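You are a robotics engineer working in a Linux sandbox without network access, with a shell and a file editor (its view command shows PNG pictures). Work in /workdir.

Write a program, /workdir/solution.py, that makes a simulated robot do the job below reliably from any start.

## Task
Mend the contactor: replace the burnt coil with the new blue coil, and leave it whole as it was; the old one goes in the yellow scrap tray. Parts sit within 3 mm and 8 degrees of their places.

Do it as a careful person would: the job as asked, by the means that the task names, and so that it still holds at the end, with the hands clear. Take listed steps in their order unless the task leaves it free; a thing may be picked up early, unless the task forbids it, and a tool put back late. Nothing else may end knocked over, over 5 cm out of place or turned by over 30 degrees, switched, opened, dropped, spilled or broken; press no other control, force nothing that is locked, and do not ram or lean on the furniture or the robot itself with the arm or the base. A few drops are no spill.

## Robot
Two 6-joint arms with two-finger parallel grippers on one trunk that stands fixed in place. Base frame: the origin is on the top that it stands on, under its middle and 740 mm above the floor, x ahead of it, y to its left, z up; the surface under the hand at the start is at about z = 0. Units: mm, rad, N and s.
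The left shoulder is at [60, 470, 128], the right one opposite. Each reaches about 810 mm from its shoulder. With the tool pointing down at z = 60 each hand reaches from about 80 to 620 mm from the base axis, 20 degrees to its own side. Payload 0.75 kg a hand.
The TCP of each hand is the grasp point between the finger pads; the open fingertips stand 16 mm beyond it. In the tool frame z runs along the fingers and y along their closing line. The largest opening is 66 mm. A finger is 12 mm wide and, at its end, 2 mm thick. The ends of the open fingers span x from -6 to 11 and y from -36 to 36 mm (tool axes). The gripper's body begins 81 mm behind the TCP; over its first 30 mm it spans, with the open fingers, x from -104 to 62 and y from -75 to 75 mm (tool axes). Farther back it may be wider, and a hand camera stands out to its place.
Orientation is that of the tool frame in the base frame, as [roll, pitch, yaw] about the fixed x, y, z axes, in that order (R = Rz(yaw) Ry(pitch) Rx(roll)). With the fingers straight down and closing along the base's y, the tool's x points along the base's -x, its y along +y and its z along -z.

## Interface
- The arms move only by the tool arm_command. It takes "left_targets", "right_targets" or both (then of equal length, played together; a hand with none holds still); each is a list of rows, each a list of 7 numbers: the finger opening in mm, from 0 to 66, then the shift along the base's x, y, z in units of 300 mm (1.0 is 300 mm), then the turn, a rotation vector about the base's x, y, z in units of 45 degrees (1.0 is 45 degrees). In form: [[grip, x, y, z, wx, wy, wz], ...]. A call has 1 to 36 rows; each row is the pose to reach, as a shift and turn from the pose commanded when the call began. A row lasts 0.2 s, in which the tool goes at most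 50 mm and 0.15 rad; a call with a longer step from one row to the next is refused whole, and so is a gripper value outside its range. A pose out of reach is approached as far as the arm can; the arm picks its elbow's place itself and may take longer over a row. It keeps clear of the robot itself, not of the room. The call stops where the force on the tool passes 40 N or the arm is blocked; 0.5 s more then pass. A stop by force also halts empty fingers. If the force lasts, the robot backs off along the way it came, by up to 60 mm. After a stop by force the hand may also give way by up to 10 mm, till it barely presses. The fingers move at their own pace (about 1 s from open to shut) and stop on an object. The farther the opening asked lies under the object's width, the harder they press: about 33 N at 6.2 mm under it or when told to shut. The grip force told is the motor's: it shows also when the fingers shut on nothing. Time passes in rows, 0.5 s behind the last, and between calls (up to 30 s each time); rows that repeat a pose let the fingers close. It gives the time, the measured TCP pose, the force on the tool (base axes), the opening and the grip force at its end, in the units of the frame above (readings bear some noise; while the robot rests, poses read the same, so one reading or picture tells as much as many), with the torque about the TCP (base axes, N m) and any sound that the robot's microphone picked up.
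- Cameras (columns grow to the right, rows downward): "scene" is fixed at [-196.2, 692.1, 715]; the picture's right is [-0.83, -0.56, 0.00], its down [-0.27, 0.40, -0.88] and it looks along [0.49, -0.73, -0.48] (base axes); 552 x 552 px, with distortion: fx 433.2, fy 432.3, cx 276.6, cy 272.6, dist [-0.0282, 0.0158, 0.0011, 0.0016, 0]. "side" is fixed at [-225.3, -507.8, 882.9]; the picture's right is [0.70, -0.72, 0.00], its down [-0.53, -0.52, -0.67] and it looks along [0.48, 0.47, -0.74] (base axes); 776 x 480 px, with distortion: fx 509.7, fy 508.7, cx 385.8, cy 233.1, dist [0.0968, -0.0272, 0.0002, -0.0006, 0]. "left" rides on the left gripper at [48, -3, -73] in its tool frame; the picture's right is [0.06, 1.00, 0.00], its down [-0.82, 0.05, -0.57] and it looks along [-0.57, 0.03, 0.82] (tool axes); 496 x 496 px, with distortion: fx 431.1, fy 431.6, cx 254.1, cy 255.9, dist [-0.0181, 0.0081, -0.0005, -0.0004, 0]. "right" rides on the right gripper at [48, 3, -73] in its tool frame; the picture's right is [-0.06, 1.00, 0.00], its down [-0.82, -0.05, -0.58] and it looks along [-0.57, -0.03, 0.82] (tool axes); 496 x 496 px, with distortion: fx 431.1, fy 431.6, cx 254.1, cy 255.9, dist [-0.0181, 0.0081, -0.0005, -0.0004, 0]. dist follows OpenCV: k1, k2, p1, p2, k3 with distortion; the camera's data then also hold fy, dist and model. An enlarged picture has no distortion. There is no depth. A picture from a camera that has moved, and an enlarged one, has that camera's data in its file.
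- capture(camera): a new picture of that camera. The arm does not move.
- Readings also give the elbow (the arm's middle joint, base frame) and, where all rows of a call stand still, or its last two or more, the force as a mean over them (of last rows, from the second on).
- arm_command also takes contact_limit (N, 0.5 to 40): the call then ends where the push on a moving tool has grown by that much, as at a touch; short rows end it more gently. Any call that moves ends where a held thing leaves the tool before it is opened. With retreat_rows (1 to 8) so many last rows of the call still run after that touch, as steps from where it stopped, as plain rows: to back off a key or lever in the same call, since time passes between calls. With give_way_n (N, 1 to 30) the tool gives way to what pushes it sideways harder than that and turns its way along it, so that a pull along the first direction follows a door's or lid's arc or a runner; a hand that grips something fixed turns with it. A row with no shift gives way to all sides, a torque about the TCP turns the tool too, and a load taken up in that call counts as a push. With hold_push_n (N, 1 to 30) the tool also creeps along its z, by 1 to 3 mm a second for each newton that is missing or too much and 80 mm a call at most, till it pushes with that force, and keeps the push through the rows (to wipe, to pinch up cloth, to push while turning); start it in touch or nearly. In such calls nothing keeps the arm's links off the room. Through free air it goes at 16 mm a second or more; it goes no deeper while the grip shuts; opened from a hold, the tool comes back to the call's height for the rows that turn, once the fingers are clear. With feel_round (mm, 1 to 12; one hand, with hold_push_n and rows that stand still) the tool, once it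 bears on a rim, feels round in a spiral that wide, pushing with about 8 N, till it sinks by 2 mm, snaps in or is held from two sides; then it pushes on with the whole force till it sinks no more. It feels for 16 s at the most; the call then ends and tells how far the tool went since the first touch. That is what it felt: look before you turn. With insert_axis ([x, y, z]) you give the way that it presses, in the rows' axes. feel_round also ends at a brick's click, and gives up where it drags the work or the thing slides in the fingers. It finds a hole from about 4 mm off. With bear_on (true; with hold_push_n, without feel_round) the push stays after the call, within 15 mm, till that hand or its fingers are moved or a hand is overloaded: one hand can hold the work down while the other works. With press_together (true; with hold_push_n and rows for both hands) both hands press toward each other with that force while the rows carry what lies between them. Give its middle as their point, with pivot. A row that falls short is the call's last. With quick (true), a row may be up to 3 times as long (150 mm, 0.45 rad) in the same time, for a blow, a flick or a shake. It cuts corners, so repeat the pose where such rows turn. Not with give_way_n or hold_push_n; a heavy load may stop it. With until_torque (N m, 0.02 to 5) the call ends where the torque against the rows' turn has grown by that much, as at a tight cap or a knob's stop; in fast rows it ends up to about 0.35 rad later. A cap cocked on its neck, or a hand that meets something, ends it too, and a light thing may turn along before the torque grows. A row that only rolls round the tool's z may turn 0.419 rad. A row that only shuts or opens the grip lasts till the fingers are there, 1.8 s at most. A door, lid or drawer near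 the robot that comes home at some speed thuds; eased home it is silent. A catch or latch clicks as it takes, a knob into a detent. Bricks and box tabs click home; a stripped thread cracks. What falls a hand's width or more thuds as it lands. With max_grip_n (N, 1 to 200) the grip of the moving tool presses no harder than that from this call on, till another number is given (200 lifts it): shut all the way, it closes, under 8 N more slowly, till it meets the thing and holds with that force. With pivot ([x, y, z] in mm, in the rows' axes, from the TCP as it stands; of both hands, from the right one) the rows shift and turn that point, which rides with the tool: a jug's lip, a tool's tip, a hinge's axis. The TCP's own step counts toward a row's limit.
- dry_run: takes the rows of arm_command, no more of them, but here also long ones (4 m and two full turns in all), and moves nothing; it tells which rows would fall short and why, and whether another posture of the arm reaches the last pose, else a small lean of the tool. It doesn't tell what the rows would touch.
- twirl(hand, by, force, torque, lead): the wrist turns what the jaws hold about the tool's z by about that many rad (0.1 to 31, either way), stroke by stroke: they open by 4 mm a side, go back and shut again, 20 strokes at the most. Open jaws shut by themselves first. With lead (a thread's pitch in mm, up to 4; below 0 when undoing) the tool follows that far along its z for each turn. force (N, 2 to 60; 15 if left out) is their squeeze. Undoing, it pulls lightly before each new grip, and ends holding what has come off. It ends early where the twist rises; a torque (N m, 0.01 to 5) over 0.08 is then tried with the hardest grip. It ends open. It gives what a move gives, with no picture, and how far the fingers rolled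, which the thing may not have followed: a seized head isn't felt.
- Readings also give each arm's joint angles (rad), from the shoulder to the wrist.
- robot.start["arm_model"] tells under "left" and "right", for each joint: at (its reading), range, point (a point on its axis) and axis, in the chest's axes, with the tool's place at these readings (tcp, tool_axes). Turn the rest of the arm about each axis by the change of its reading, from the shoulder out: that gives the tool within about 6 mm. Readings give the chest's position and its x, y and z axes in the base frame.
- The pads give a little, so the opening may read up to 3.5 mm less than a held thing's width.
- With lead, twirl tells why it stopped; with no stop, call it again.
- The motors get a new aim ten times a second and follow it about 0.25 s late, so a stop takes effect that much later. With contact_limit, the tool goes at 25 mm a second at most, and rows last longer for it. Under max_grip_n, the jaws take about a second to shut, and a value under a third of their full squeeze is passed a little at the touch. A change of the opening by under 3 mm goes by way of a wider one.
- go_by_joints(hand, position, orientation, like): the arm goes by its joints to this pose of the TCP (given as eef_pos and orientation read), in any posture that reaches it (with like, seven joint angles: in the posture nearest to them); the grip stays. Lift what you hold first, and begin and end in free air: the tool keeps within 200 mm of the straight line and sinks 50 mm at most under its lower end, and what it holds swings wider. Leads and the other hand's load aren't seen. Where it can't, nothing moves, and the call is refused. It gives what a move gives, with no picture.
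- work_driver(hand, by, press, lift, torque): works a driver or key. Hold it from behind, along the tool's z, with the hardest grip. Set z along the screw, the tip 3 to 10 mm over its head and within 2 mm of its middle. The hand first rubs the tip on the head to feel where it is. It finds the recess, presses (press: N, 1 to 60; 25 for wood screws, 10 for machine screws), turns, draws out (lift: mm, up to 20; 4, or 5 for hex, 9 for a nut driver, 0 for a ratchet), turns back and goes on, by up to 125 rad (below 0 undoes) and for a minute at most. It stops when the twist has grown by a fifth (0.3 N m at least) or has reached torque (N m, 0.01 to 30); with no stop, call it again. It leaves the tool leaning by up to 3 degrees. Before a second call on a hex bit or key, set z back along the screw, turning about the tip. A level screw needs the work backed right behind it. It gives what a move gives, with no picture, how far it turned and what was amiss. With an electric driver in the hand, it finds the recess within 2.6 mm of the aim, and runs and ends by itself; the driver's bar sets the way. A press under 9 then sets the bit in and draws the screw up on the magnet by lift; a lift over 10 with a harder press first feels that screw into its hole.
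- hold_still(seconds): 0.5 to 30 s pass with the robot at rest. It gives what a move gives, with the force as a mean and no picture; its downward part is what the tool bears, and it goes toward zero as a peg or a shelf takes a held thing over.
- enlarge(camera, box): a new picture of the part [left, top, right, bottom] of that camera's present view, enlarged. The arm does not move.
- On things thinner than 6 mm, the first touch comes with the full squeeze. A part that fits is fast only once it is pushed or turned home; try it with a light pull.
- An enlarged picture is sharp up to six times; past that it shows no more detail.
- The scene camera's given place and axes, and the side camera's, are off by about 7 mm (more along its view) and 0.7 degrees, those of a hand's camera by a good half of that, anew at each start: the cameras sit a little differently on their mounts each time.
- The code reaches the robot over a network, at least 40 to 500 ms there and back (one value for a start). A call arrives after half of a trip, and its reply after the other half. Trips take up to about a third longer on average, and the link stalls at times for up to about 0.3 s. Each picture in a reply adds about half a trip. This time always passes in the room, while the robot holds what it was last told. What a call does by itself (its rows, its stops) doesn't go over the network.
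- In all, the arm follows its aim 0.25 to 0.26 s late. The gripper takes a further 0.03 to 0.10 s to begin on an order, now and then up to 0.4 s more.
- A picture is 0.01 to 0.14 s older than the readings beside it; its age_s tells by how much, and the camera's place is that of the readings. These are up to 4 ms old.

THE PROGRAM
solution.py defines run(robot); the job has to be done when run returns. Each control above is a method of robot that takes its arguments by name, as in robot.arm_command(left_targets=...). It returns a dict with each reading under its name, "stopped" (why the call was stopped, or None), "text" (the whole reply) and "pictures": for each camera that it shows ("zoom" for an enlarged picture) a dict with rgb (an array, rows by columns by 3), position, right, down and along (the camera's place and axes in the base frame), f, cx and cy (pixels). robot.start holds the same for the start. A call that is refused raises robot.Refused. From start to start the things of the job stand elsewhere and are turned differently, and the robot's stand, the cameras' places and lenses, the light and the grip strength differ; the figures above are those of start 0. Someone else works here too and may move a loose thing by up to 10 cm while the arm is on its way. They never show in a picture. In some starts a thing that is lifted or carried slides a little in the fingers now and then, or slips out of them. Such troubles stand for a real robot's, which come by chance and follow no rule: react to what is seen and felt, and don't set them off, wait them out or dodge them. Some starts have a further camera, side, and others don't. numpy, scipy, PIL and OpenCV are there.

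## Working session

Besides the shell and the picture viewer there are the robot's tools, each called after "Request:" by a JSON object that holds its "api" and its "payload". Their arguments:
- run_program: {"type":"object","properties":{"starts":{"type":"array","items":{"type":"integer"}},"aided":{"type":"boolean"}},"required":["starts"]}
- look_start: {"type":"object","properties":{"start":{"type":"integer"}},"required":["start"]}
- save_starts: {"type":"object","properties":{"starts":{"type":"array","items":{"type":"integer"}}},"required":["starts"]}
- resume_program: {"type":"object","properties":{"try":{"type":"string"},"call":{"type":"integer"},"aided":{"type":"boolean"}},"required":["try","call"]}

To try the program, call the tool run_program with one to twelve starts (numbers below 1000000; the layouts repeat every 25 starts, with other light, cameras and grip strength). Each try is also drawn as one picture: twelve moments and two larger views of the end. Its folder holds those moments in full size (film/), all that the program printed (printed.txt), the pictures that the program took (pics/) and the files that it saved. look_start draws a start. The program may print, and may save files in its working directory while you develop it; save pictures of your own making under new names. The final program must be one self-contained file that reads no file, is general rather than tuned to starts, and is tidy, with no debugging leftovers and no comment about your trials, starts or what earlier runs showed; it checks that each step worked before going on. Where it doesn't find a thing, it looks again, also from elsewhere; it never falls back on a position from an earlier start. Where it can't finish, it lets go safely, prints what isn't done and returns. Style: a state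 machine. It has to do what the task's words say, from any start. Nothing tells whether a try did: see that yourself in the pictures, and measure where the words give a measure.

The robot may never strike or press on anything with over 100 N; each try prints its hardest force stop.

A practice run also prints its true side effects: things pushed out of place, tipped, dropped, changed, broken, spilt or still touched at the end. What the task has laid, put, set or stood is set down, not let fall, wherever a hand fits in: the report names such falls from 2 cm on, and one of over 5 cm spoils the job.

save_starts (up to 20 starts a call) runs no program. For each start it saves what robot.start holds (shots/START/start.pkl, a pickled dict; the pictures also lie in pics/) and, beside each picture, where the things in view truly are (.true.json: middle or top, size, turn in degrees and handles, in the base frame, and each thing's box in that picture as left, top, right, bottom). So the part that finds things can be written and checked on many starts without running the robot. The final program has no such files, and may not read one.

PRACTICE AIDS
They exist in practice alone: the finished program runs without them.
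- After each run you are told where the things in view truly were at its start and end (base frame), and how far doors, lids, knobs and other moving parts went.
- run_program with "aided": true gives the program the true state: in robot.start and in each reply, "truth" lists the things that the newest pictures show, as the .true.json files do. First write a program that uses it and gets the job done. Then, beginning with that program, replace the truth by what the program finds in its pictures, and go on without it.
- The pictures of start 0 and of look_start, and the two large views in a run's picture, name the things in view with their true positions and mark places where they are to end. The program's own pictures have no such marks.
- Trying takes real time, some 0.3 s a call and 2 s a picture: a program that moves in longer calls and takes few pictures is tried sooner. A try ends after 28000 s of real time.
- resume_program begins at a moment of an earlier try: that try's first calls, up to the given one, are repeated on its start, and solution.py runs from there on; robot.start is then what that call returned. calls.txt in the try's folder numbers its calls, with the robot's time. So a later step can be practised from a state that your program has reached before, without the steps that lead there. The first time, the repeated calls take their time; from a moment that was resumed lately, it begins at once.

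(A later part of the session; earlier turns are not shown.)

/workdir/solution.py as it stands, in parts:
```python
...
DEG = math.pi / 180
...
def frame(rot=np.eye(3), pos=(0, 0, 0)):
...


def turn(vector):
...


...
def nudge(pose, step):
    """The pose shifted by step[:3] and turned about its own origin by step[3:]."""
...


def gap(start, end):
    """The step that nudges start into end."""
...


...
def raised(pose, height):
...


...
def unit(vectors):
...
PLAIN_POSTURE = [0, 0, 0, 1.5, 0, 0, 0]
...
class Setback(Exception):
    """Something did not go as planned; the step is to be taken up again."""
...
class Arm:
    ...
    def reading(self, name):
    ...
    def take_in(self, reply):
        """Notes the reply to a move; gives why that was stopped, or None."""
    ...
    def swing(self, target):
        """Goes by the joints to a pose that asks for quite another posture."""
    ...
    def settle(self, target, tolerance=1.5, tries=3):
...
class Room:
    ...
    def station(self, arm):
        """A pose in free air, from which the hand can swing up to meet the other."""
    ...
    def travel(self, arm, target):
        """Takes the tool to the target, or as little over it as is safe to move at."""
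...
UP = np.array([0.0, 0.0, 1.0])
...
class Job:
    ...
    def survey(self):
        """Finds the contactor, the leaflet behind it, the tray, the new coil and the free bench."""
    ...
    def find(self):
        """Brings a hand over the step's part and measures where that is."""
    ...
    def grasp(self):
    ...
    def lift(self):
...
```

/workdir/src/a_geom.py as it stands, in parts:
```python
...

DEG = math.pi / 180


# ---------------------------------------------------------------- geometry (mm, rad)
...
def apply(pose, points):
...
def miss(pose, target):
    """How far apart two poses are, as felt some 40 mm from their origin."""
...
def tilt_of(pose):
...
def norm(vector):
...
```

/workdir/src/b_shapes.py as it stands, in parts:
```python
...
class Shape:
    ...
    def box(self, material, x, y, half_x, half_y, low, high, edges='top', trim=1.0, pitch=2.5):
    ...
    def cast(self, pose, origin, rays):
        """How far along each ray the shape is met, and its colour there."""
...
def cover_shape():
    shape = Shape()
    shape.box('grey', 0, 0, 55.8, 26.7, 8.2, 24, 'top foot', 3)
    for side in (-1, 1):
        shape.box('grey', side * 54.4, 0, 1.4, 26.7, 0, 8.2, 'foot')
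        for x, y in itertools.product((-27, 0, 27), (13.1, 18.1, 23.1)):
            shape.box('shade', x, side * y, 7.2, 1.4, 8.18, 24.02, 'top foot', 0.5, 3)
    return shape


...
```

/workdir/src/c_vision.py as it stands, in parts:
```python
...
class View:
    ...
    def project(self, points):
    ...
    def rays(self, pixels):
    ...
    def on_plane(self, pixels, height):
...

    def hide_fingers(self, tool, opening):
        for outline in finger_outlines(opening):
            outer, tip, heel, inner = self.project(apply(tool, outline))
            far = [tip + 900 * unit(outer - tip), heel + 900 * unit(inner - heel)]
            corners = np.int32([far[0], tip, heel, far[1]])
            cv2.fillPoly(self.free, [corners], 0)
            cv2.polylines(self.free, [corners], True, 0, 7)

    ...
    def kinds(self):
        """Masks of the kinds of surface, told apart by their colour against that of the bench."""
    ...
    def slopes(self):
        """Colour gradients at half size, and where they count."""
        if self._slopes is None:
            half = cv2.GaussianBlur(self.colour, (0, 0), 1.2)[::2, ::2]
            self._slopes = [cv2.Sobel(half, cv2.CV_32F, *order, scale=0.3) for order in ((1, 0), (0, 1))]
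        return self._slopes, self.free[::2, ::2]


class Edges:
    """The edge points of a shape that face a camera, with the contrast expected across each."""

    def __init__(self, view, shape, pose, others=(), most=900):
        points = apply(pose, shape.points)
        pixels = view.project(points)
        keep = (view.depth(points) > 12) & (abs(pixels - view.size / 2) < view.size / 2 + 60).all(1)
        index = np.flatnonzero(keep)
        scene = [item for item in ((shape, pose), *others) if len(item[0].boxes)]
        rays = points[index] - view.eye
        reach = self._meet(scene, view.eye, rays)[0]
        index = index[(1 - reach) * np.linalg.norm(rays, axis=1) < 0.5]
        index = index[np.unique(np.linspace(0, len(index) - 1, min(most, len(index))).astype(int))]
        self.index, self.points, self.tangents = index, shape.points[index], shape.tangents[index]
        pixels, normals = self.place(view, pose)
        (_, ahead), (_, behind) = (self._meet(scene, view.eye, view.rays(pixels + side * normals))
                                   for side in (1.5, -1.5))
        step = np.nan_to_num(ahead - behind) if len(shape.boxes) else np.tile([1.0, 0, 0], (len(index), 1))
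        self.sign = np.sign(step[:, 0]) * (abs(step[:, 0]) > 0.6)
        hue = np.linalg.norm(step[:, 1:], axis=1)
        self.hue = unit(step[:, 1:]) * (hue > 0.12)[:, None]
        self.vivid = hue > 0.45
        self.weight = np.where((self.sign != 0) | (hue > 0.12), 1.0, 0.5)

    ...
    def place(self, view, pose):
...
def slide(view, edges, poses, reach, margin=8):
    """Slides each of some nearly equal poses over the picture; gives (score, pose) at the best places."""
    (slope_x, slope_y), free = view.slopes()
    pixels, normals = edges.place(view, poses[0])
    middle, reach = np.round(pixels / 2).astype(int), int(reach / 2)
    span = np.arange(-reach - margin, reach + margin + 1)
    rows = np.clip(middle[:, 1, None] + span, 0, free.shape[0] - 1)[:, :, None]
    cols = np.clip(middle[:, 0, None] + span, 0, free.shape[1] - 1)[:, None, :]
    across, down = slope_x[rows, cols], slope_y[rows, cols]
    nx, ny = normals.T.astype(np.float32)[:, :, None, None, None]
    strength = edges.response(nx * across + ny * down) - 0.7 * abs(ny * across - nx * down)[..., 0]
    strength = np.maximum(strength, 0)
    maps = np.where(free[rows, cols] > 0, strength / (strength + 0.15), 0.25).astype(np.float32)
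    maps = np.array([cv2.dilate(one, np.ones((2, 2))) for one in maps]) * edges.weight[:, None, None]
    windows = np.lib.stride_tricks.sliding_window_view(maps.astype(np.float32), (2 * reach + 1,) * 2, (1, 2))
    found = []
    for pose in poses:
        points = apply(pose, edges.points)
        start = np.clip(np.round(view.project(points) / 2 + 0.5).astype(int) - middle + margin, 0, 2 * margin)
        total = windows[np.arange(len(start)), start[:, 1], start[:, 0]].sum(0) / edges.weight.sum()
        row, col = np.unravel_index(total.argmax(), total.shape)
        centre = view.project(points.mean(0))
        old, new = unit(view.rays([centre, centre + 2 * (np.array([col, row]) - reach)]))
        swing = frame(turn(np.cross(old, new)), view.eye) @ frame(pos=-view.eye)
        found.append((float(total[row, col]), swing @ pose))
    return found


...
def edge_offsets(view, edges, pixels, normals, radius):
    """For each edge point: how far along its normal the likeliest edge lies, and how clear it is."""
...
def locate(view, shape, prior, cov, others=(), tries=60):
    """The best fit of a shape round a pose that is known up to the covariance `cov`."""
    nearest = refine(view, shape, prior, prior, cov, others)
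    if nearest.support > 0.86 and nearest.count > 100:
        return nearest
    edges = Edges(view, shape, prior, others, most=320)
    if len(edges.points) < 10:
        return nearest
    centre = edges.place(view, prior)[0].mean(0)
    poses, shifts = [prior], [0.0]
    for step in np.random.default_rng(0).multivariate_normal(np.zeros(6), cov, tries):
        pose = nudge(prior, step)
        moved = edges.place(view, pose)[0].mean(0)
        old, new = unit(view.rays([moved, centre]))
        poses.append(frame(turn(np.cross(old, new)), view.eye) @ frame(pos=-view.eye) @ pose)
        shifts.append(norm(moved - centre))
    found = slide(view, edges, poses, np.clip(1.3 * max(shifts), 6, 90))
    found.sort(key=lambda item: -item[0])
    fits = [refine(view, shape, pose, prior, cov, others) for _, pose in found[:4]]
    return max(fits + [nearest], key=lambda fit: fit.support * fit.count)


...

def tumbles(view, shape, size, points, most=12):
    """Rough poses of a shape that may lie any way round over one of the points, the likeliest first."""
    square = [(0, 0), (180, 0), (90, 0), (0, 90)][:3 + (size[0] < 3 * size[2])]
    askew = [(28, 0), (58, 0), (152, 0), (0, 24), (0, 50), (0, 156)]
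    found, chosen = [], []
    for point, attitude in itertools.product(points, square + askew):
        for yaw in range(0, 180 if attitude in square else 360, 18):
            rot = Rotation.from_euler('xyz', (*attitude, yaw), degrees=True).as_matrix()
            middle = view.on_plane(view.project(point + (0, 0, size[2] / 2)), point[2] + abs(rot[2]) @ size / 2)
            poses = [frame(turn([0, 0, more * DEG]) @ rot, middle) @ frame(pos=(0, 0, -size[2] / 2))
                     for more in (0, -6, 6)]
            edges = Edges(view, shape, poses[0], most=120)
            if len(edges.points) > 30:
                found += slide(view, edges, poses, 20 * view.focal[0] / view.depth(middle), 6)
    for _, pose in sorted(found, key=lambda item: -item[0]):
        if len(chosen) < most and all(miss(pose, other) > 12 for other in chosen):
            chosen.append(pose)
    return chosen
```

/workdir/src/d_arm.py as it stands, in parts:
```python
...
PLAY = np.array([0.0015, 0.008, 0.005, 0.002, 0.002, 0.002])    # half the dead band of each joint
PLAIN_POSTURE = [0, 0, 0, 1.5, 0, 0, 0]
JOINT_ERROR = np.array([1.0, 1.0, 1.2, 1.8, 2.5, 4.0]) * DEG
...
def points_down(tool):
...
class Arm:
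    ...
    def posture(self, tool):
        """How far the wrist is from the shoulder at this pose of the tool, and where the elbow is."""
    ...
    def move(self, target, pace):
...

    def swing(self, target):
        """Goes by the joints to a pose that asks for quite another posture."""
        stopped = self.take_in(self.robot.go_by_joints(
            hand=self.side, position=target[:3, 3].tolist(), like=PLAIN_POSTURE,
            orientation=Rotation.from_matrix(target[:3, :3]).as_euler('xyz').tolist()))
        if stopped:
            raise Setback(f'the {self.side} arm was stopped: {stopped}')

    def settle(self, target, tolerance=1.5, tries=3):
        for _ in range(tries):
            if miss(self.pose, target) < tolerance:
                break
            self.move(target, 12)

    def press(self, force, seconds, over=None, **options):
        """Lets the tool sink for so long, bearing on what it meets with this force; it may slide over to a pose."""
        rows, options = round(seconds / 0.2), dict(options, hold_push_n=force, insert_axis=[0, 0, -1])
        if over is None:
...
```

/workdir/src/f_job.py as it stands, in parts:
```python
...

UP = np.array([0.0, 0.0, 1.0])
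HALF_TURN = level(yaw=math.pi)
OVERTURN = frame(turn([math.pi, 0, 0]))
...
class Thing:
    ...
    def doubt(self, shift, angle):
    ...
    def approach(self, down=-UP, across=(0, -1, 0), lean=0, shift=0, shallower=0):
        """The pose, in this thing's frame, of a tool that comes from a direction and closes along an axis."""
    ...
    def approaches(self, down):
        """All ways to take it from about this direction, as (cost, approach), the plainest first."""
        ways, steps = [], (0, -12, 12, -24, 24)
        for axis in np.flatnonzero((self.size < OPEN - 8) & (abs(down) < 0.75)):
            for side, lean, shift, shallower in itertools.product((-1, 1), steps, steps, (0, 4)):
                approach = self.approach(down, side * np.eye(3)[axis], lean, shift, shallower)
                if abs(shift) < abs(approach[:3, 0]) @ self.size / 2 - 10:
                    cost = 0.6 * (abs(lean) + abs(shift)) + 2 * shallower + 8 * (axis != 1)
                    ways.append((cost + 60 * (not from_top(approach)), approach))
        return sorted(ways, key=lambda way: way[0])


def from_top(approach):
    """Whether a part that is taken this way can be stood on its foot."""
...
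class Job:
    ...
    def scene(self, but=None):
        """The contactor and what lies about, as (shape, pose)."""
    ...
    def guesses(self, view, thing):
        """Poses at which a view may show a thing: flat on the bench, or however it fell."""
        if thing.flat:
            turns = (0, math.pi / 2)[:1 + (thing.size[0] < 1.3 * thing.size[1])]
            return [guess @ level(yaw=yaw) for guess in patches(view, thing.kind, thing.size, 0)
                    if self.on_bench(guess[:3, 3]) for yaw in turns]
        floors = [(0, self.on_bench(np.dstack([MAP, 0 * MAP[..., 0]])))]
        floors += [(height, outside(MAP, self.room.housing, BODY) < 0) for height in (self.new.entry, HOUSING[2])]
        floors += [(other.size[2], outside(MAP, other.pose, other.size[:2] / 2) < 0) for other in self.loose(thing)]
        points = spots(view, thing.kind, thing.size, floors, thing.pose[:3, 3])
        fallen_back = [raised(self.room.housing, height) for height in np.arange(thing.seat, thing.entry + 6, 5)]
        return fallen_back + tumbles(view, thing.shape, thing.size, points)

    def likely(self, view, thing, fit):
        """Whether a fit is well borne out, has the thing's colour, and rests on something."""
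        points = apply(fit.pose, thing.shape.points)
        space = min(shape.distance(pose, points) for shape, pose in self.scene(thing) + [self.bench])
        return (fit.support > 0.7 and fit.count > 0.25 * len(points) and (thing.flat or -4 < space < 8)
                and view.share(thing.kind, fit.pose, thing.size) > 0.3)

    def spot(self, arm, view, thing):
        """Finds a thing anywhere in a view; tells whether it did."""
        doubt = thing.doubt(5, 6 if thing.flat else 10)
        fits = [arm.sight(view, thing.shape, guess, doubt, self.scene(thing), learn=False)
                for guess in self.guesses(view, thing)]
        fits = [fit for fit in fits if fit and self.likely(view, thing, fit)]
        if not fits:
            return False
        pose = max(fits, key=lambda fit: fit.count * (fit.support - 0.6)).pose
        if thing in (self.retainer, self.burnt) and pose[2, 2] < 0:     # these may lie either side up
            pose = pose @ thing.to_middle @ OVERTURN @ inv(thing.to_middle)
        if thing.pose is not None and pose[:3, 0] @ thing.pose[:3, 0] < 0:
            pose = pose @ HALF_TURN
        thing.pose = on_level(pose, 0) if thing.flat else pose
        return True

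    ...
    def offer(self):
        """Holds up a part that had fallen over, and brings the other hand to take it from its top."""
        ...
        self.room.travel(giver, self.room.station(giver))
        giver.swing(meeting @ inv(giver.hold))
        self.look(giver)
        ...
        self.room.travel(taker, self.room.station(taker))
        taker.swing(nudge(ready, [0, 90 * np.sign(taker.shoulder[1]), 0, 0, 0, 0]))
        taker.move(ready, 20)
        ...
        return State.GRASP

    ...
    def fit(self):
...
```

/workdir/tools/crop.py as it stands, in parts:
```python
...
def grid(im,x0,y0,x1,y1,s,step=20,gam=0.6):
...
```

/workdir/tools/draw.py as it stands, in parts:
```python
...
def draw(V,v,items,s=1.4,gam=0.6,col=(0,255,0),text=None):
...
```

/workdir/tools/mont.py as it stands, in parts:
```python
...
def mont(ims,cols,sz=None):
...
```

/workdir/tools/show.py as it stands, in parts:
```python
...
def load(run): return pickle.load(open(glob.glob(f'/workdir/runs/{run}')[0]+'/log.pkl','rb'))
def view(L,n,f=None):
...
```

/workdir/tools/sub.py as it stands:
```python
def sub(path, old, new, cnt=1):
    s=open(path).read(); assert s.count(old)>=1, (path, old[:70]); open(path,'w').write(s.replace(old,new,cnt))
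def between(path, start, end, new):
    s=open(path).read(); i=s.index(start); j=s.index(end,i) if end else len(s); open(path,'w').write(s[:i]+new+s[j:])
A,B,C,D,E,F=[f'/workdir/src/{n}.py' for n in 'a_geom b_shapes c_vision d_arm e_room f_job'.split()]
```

```bash
cd /workdir; python - <<'E'
import sys; sys.path.insert(0,'/workdir/tools')
from sub import *
between(D,"    def swing(","    def settle(",'''    def swing(self, target, splits=2):
        """Goes by the joints to a pose that asks for quite another posture; by halves if that is refused."""
        try:
            reply = self.robot.go_by_joints(hand=self.side, position=target[:3, 3].tolist(), like=PLAIN_POSTURE,
                                            orientation=Rotation.from_matrix(target[:3, :3]).as_euler('xyz').tolist())
        except self.robot.Refused:
            if not splits:
                raise
            self.swing(raised(nudge(self.pose, gap(self.pose, target) / 2), 15), splits - 1)
            return self.swing(target, splits - 1)
        if self.take_in(reply):
            raise Setback(f'the {self.side} arm was stopped: {reply["stopped"]}')

''')
E
cat src/*.py > solution.py; cat >> solution.py <<'E'

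np.set_printoptions(precision=1, suppress=True, linewidth=200)
def run(robot):
    j = Job(robot); j.survey(); j.find(); j.grasp(); j.lift()
    arm = j.hand; print(arm.side)
    s = np.sign(arm.shoulder[1]); S = j.room.station(arm); j.room.travel(arm, S)
    def gj(T):
        t = arm.reply['t']
        try: arm.swing(T); return f"{np.array(arm.reading('joint angles'))[4:]}{arm.reply['t'] - t:.0f}s"
        except robot.Refused as e: return 'NO'
    for y, zz, up in ((15, 225, -0.04), (-80, 222, -0.04), (-20, 222, -0.6)):
        out = []
        for roll in (0, 45, 90, 180, 270, 315):
            z = unit(np.array([0, -s, up])); x = unit(UP - z * z[2]); R = np.c_[x, np.cross(z, x), z] @ turn([0, 0, roll * DEG])
            out.append(f'{roll}:' + gj(frame(R, (200, s * y, zz))) + '>' + gj(S))
        print(arm.side, y, zz, *out, arm.reading('opening'))
E
```

```text
(no output)
```

Request:
{"api": "run_program", "payload": {"starts": [47], "aided": true}}

```text
start 47: the program ran to its end; ended at 178 s after 107 calls; force stops 0; side effects: ct coil is still touched; picture: runs/020_start47/film.png
truly, at the start (base frame, mm): new blue coil middle [207.0, 131.0, 13.0], turned -137.0 degrees; white coil retainer middle [250.0, -70.0, 51.0], turned -90.0 degrees; grey arc cover middle [250.0, -70.0, 90.0], turned -90.0 degrees; burnt coil middle [250.0, -70.0, 33.0], turned -90.0 degrees; scrap tray top [223.0, -230.0, 4.0], turned -77.0 degrees; leaflet middle [446.0, -109.0, 133.0], turned -92.0 degrees; clear fuse cover middle [320.0, 210.0, 18.0], turned -90.0 degrees; yellow scrap tray middle [223.0, -230.0, 15.0], turned -77.0 degrees; green fuse middle [220.0, 225.0, 15.0], turned -90.0 degrees; clear fuse cover middle [320.0, 270.0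, 18.0], turned -90.0 degrees; red fuse middle [220.0, 271.0, 15.0], turned -90.0 degrees; insulating tape middle [495.0, -400.0, 10.0], turned 90.0 degrees; green fuse middle [220.0, 317.0, 15.0], turned -90.0 degrees; clear fuse cover middle [320.0, 330.0, 18.0], turned -90.0 degrees; marker pen middle [595.0, -470.0, 9.0], turned 115.0 degrees
truly, at the end (base frame, mm): new blue coil middle [205.0, 259.0, 218.0], turned -61.0 degrees; white coil retainer middle [250.0, -70.0, 51.0], turned -90.0 degrees; grey arc cover middle [250.0, -70.0, 90.0], turned -90.0 degrees; burnt coil middle [250.0, -70.0, 33.0], turned -90.0 degrees; scrap tray top [223.0, -230.0, 4.0], turned -77.0 degrees; red fuse middle [220.0, 271.0, 15.0], turned -90.0 degrees; green fuse middle [220.0, 225.0, 15.0], turned -90.0 degrees; green fuse middle [220.0, 317.0, 15.0], turned -90.0 degrees; clear fuse cover middle [320.0, 270.0, 18.0], turned -90.0 degrees; clear fuse cover middle [320.0, 210.0, 18.0], turned -90.0 degrees; clear fuse cover middle [320.0, 330.0, 18.0], turned -90.0 degrees; insulating tape middle [495.0, -400.0, 10.0], turned 90.0 degrees; yellow scrap tray middle [223.0, -230.0, 15.0], turned -77.0 degrees; leaflet middle [446.0, -109.0, 133.0], turned -92.0 degrees; marker pen middle [595.0, -470.0, 9.0], turned 115.0 degrees
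left
left 15 225 0:[2.4 0.8 0.5]4s>[ 0.   1.6 -0. ]4s 45:[ 2.4  0.8 -0.2]4s>[ 0.   1.6 -0. ]4s 90:NO>[ 0.   1.6 -0. ]2s 180:NO>[ 0.   1.6 -0. ]3s 270:NO>[-0.   1.6 -0. ]2s 315:NO>[-0.   1.6 -0. ]5s 43.3
left -80 222 0:[2.5 0.7 0.5]4s>[ 0.   1.6 -0. ]4s 45:[ 2.5  0.7 -0.3]4s>[ 0.   1.6 -0. ]4s 90:NO>[ 0.   1.6 -0. ]2s 180:NO>[ 0.   1.6 -0. ]3s 270:NO>[-0.   1.6 -0. ]2s 315:NO>[-0.   1.6 -0. ]4s 43.3
left -20 222 0:[1.  0.4 1.9]3s>[ 0.   1.6 -0. ]3s 45:[1.  0.4 1.1]3s>[ 0.   1.6 -0. ]3s 90:[1.  0.4 0.4]2s>[ 0.   1.6 -0. ]2s 180:[ 1.   0.4 -1.2]2s>[ 0.   1.6 -0. ]2s 270:NO>[-0.   1.6 -0. ]2s 315:NO>[-0.   1.6 -0. ]2s 43.7
```

```bash
cd /workdir; python - <<'E'
import sys; sys.path.insert(0,'/workdir/tools')
from sub import *
between(D,"    def swing(","    def settle(",'''    def swing(self, target):
        """Goes by the joints to a pose that asks for quite another posture."""
        stopped = self.take_in(self.robot.go_by_joints(
            hand=self.side, position=target[:3, 3].tolist(), like=PLAIN_POSTURE,
            orientation=Rotation.from_matrix(target[:3, :3]).as_euler('xyz').tolist()))
        if stopped:
            raise Setback(f'the {self.side} arm was stopped: {stopped}')

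    def reach(self, target):
        """Goes through free air to any pose; to one that points sideways with the camera on top at first."""
        if not points_down(target):
            along = target[:3, 2]
            top = unit(UP - along * along[2])
            self.swing(frame(np.c_[top, np.cross(along, top), along], target[:3, 3]))
        self.move(target, 25)

''')
sub(D,"PLAIN_POSTURE = [0, 0, 0, 1.5, 0, 0, 0]","PLAIN_POSTURE = [0, 0, 0, 1.5, 0, 1.5, 0]")
sub(F,"UP = np.array([0.0, 0.0, 1.0])\n","")
sub(A,"DEG = math.pi / 180\n","DEG = math.pi / 180\nUP = np.array([0.0, 0.0, 1.0])\n")
sub(F,"giver.swing(meeting","giver.reach(meeting")
sub(F,"taker.swing(nudge(ready","taker.reach(nudge(ready")
sub(F,"ways.append((cost + 60 * (not from_top(approach)), approach))","ways.append((cost + 60 * (not from_top(approach)) + 40 * (approach[2, 0] < -0.6), approach))")

# ---- a quicker finder that leaves known edges aside
sub(C,'''    def hide_fingers(self''','''    def swung(self, pose, start, end):
        """The pose, swung about the camera so that what showed at one pixel shows at another."""
        old, new = unit(self.rays([start, end]))
        return frame(turn(np.cross(old, new)), self.eye) @ frame(pos=-self.eye) @ pose

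    def hide_fingers(self''')
sub(C,'''        old, new = unit(view.rays([centre, centre + 2 * (np.array([col, row]) - reach)]))
        swing = frame(turn(np.cross(old, new)), view.eye) @ frame(pos=-view.eye)
        found.append((float(total[row, col]), swing @ pose))
''','''        found.append((float(total[row, col]), view.swung(pose, centre, centre + 2 * (np.array([col, row]) - reach))))
''')
sub(C,'''        old, new = unit(view.rays([moved, centre]))
        poses.append(frame(turn(np.cross(old, new)), view.eye) @ frame(pos=-view.eye) @ pose)
''','''        poses.append(view.swung(pose, moved, centre))
''')
between(C,"def tumbles(",None,'''def hide_known(view, solids):
    """Hides the edges that known things account for, so that nothing else is fitted to them."""
    known = np.zeros_like(view.free)
    for shape, pose in solids:
        edges = Edges(view, shape, pose, solids)
        if len(edges.points):
            pixels, normals = edges.place(view, pose)
            offsets, strength = edge_offsets(view, edges, pixels, normals, 3)
            for pixel in (pixels + offsets[:, None] * normals)[strength > 0.3]:
                cv2.circle(known, np.int32(pixel), 4, 1, -1)
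    view.free[known > 0] = 0


def edge_maps(view, kind):
    """At half size, for each of twelve directions: how well each pixel does as an edge of this kind."""
    (slope_x, slope_y), free = view.slopes()
    near, maps = cv2.dilate(np.uint8(view.kinds()[kind]), np.ones((11, 11)))[::2, ::2], []
    for angle in np.arange(12) * 15 * DEG:
        across, along = (abs(math.cos(way) * slope_x + math.sin(way) * slope_y) @ np.float32([1, 2, 2])
                         for way in (angle + math.pi / 2, angle))
        strength = np.maximum(across - 1.5 * along, 0) * free
        maps.append(np.where(free, cv2.dilate(strength / (strength + 0.12), np.ones((3, 3))) * near - 0.4, -0.1))
    return np.float32(maps)


def tumbles(view, kind, shape, size, points, most=16, reach=20):
    """Rough poses of a shape that may lie any way round over one of the points, the likeliest first."""
    square = [(0, 0), (180, 0), (90, 0), (0, 90)][:3 + (size[0] < 3 * size[2])]
    askew = [(28, 0), (58, 0), (152, 0), (0, 24), (0, 50), (0, 156)]
    maps = np.pad(edge_maps(view, kind), [(0, 0), (2 * reach,) * 2, (2 * reach,) * 2], constant_values=-0.1)
    windows = np.lib.stride_tricks.sliding_window_view(maps, (2 * reach + 1,) * 2, (1, 2))
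    sparse = slice(None, None, max(len(shape.points) // 150, 1))
    found, chosen = [], []
    for point, attitude in itertools.product(points, square + askew):
        for yaw in range(0, 180 if attitude in square else 360, 6 if attitude in square else 9):
            rot = Rotation.from_euler('xyz', (*attitude, yaw), degrees=True).as_matrix()
            centre = view.project(point + UP * size[2] / 2)
            pose = frame(rot, view.on_plane(centre, point[2] + abs(rot[2]) @ size / 2)) @ frame(pos=-UP * size[2] / 2)
            marks = apply(pose, shape.points[sparse])
            facing = shape.cast(pose, view.eye, marks - view.eye)[0] > 0.998
            pixels = view.project(marks[facing])
            along = view.project(marks[facing] + shape.tangents[sparse][facing] @ rot.T) - pixels
            ways = np.round(np.arctan2(along[:, 1], along[:, 0]) / (15 * DEG)).astype(int) % 12
            cols, rows = np.clip(np.round(pixels / 2).astype(int) + reach, 0, np.array(windows.shape[2:0:-1]) - 1).T
            total = windows[ways, rows, cols].sum(0)
            shift = 2 * (np.array(np.unravel_index(total.argmax(), total.shape)[::-1]) - reach)
            found.append((total.max(), view.swung(pose, centre, centre + shift)))
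    for _, pose in sorted(found, key=lambda item: -item[0]):
        if len(chosen) < most and all(miss(pose, other) > 12 for other in chosen):
            chosen.append(pose)
    return chosen


''')
sub(F,"        return fallen_back + tumbles(view, thing.shape, thing.size, points)","        return fallen_back + tumbles(view, thing.kind, thing.shape, thing.size, points)")
sub(F,"        doubt = thing.doubt(5, 6 if thing.flat else 10)\n","        doubt = thing.doubt(5, 6 if thing.flat else 10)\n        if not thing.flat:\n            hide_known(view, self.scene(thing))\n")
sub(C,"        return self._slopes, self.free[::2, ::2]","        return self._slopes, self.free[::2, ::2]")
sub(B,"shape.box('grey', 0, 0, 55.8, 26.7, 8.2, 24, 'top foot', 3)","shape.box('grey', 0, 0, 55.8, 26.7, 8.2, 24, 'top foot upright', 3)")
E
cd tools; cat > snap.py <<'E'
from show import *
# snap.py RUNGLOB... : replays the finder on the saved snapshots
s0=pickle.load(open('/workdir/shots/0/start.pkl','rb'))
class R: start=s0; Refused=Exception
TN={'arc cover':'grey arc cover','armature':'red armature','retainer':'white coil retainer','burnt coil':'burnt coil','new coil':'new blue coil'}
def setup(L,S):
    j=Job(R()); arm=getattr(j,S['arm']['side']); vars(arm).update(S['arm']); vars(j.room).update(S['room']); j.hand=arm
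    for t in j.things: t.pose,t.flat=S['things'][t.name]
    j.stack=[t for n in S['stack'] for t in j.things if t.name==n]
    v=view(L,S['n'],dict(cam=S['cam'],free=S['free'])); return j,arm,v,[t for t in j.things if t.name==S['thing']][0]
def one(a):
    run,k=a; L=load(run); S=L['snaps'][k]; j,arm,v,t=setup(L,S); t0=time.process_time(); log=[]
    lk=j.likely
    def likely(view,thing,fit):
        r=lk(view,thing,fit); log.append((fit.count*(fit.support-0.6),r,fit)); return r
    j.likely=likely
    ok=j.spot(arm,v,t); c,yaw,tilt=S['truth'].get(TN[t.name],([0,0,0],0,0))
    out=f"{run} v{S['n']} {t.name[:8]:8} true {c} {yaw} {tilt} "
    if ok:
        m=(t.pose@t.to_middle)[:3,3]; d=m-c; ti=tilt_of(t.pose)/DEG
        good=norm(d)<22 and (abs(ti-tilt)<10 or t in (j.retainer,j.burnt) and abs(180-ti-tilt)<10)
        out+=f"{'ok ' if good else 'BAD'} d{np.round(d)} t{ti:.0f}"
    else: out+='none'
    log.sort(key=lambda x:-x[0])
    out+=' |'+' '.join(f"{'+' if r else '-'}{f.support:.2f}/{f.count}" for _,r,f in log[:3])+f' {time.process_time()-t0:.0f}s'
    im=draw(V,v,[(t.shape,t.pose)] if ok else [],1.0,0.75,text=f"{run[:3]}_{run.split('start')[1]} {S['n']} {t.name}")
    return out,im,(not ok or not good)
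if __name__=='__main__':
    import multiprocessing as mp, os
    jobs=[]
    for g in sys.argv[1:]:
        for d in sorted(glob.glob(f'/workdir/runs/{g}*')):
            run=d.split('/')[-1]; jobs+=[(run,k) for k in range(len(load(run).get('snaps',[])))]
    cv2.setNumThreads(1)
    with mp.get_context('spawn').Pool(min(os.cpu_count(),8)) as p: res=p.map(one,jobs,1)
    for r in res: print(r[0])
    bad=[r[1] for r in res if r[2]][:12] or [r[1] for r in res][:8]
    cv2.imwrite('/workdir/view/a.png',mont(bad,4))
E
nproc; time OMP_NUM_THREADS=1 python snap.py 015
```

```text
2
015_start46 v19 arc cove true [335.0, -177.0, 12.0] -82.0 180 BAD d[ 13. 275.  50.] t57 |-0.78/384 +0.81/246 -0.73/332 33s
015_start46 v20 arc cove true [335.0, -177.0, 12.0] -82.0 180 ok  d[-9.  5. -1.] t180 |+0.95/244 +0.92/243 -0.91/220 30s
015_start46 v22 arc cove true [335.0, -177.0, 12.0] -82.0 180 ok  d[-9.  5. -0.] t180 |+0.94/433 +0.94/433 +0.94/433 29s
015_start46 v43 retainer true [250.0, -70.0, 51.0] -90.0 0 ok  d[-10.   2.   1.] t2 |+0.88/85 +0.88/82 +0.86/83 15s
015_start46 v63 new coil true [155.0, 62.0, 13.0] 132.0 0 ok  d[-9.  4. -1.] t1 |+0.99/181 +0.99/181 +0.99/149 12s
015_start46 v106 arc cove true [155.0, -35.0, 27.0] -52.0 90 BAD d[216. 159.   0.] t55 |-0.78/377 -0.78/366 -0.77/368 30s
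015_start46 v111 arc cove true [155.0, -35.0, 27.0] -52.0 90 BAD d[  1. -14.  11.] t66 |-0.84/402 -0.85/366 -0.78/395 32s
015_start46 v114 arc cove true [148.0, -29.0, 27.0] -55.0 90 BAD d[-12.  -2.  14.] t76 |-0.84/423 -0.79/423 -0.81/355 31s
015_start46 v117 arc cove true [148.0, -29.0, 27.0] -55.0 90 none |-0.85/423 -0.81/423 -0.81/405 31s
015_start47 v19 arc cove true [74.0, -102.0, 12.0] -40.0 180 ok  d[-1. -2. -0.] t179 |+0.90/187 -0.88/167 +0.80/184 32s
015_start47 v54 new coil true [165.0, 167.0, 22.0] -45.0 90 ok  d[ 1.  2. -4.] t89 |+0.94/149 +0.93/149 -0.93/149 21s
real	2m50.495s
user	5m11.179s
sys	0m9.852s
```

View /workdir/view/a.png

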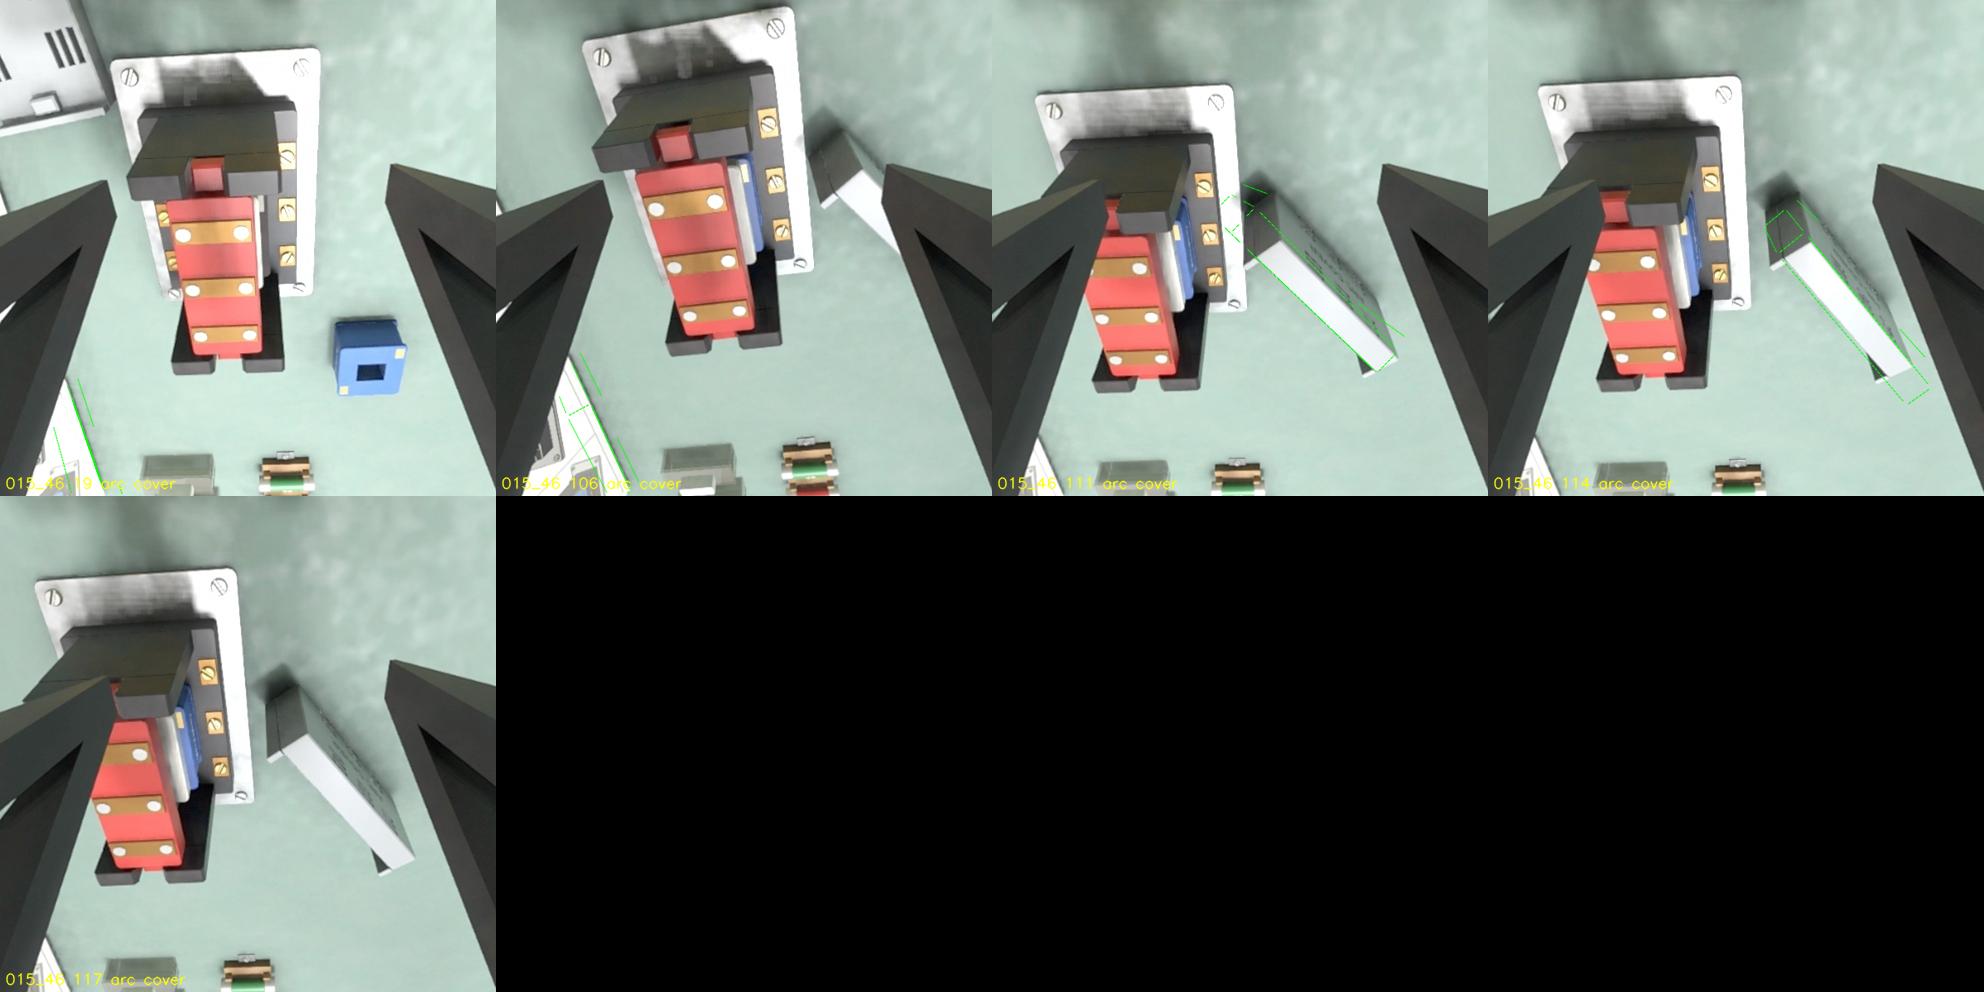

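```bash
cd /workdir; python - <<'E'
import sys; sys.path.insert(0,'/workdir/tools')
from sub import *
sub(C,'''        index = index[(1 - reach) * np.linalg.norm(rays, axis=1) < 0.5]
''','''        index = index[(1 - reach) * np.linalg.norm(rays, axis=1) < 0.5]
        index = index[thinned(pixels[index], 3)]
''')
sub(C,'''class Edges:''','''def thinned(pixels, cell):
    """Indices that leave one of the pixels in each cell of a grid."""
    return np.sort(np.unique(np.round(pixels / cell) @ (1, 4096), return_index=True)[1])


class Edges:''')
sub(C,'''            facing = shape.cast(pose, view.eye, marks - view.eye)[0] > 0.998
''','''            facing = np.flatnonzero(shape.cast(pose, view.eye, marks - view.eye)[0] > 0.998)
            facing = facing[thinned(view.project(marks[facing]), 7)]
''')
sub(B,"shape.box('grey', side * 54.4, 0, 1.4, 26.7, 0, 8.2, 'foot')","shape.box('grey', side * 54.4, 0, 1.4, 26.7, 0, 8.2, 'foot upright')")
sub(F,"        return (fit.support > 0.7 and fit.count > 0.25 * len(points) and (thing.flat or -4 < space < 8)\n",
"        return (fit.support > 0.7 and fit.count > 0.45 * len(Edges(view, thing.shape, fit.pose).points)\n                and (thing.flat or -4 < space < 8) ")
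sub(F,"8)                 and view.share","8) and view.share")
E
cd tools; cat > t8.py <<'E'
from snap import *
import cProfile,pstats
p=cProfile.Profile(); p.enable(); print(one(('015_start46',6))[0]); p.disable(); pstats.Stats(p).sort_stats('cumtime').print_stats(16)
E
OMP_NUM_THREADS=1 python t8.py | cut -c1-150 | grep -v "^$"
```

```text
015_start46 v111 arc cove true [155.0, -35.0, 27.0] -52.0 90 none |-0.72/183 -0.65/192 -0.64/167 34s
         2375934 function calls (2375924 primitive calls) in 36.348 seconds
   Ordered by: cumulative time
   List reduced from 406 to 16 due to restriction <16>
   ncalls  tottime  percall  cumtime  percall filename:lineno(function)
        1    0.000    0.000   36.348   36.348 /workdir/tools/snap.py:11(one)
        1    0.001    0.001   34.042   34.042 /workdir/src/f_job.py:199(spot)
       21    0.048    0.002   20.883    0.994 /workdir/src/c_vision.py:251(locate)
       19    0.005    0.000   18.987    0.999 /workdir/src/d_arm.py:95(sight)
        1    0.003    0.003   14.842   14.842 /workdir/src/f_job.py:179(guesses)
        1    2.686    2.686   14.530   14.530 /workdir/src/c_vision.py:348(tumbles)
     8478    5.665    0.001   13.495    0.002 /workdir/src/b_shapes.py:73(cast)
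      105    0.364    0.003   11.423    0.109 /workdir/src/c_vision.py:207(refine)
      238    0.100    0.000    8.813    0.037 /workdir/src/c_vision.py:127(__init__)
      714    0.211    0.000    8.257    0.012 /workdir/src/c_vision.py:149(_meet)
    70152    7.628    0.000    7.628    0.000 {method 'reduce' of 'numpy.ufunc' objects}
       21    4.588    0.218    7.563    0.360 /workdir/src/c_vision.py:181(slide)
      714    0.013    0.000    3.971    0.006 /workdir/src/c_vision.py:140(<genexpr>)
     6501    0.402    0.000    3.310    0.001 /workdir/src/c_vision.py:57(swung)
    12483    0.058    0.000    3.171    0.000 {method 'max' of 'numpy.ndarray' objects}
```

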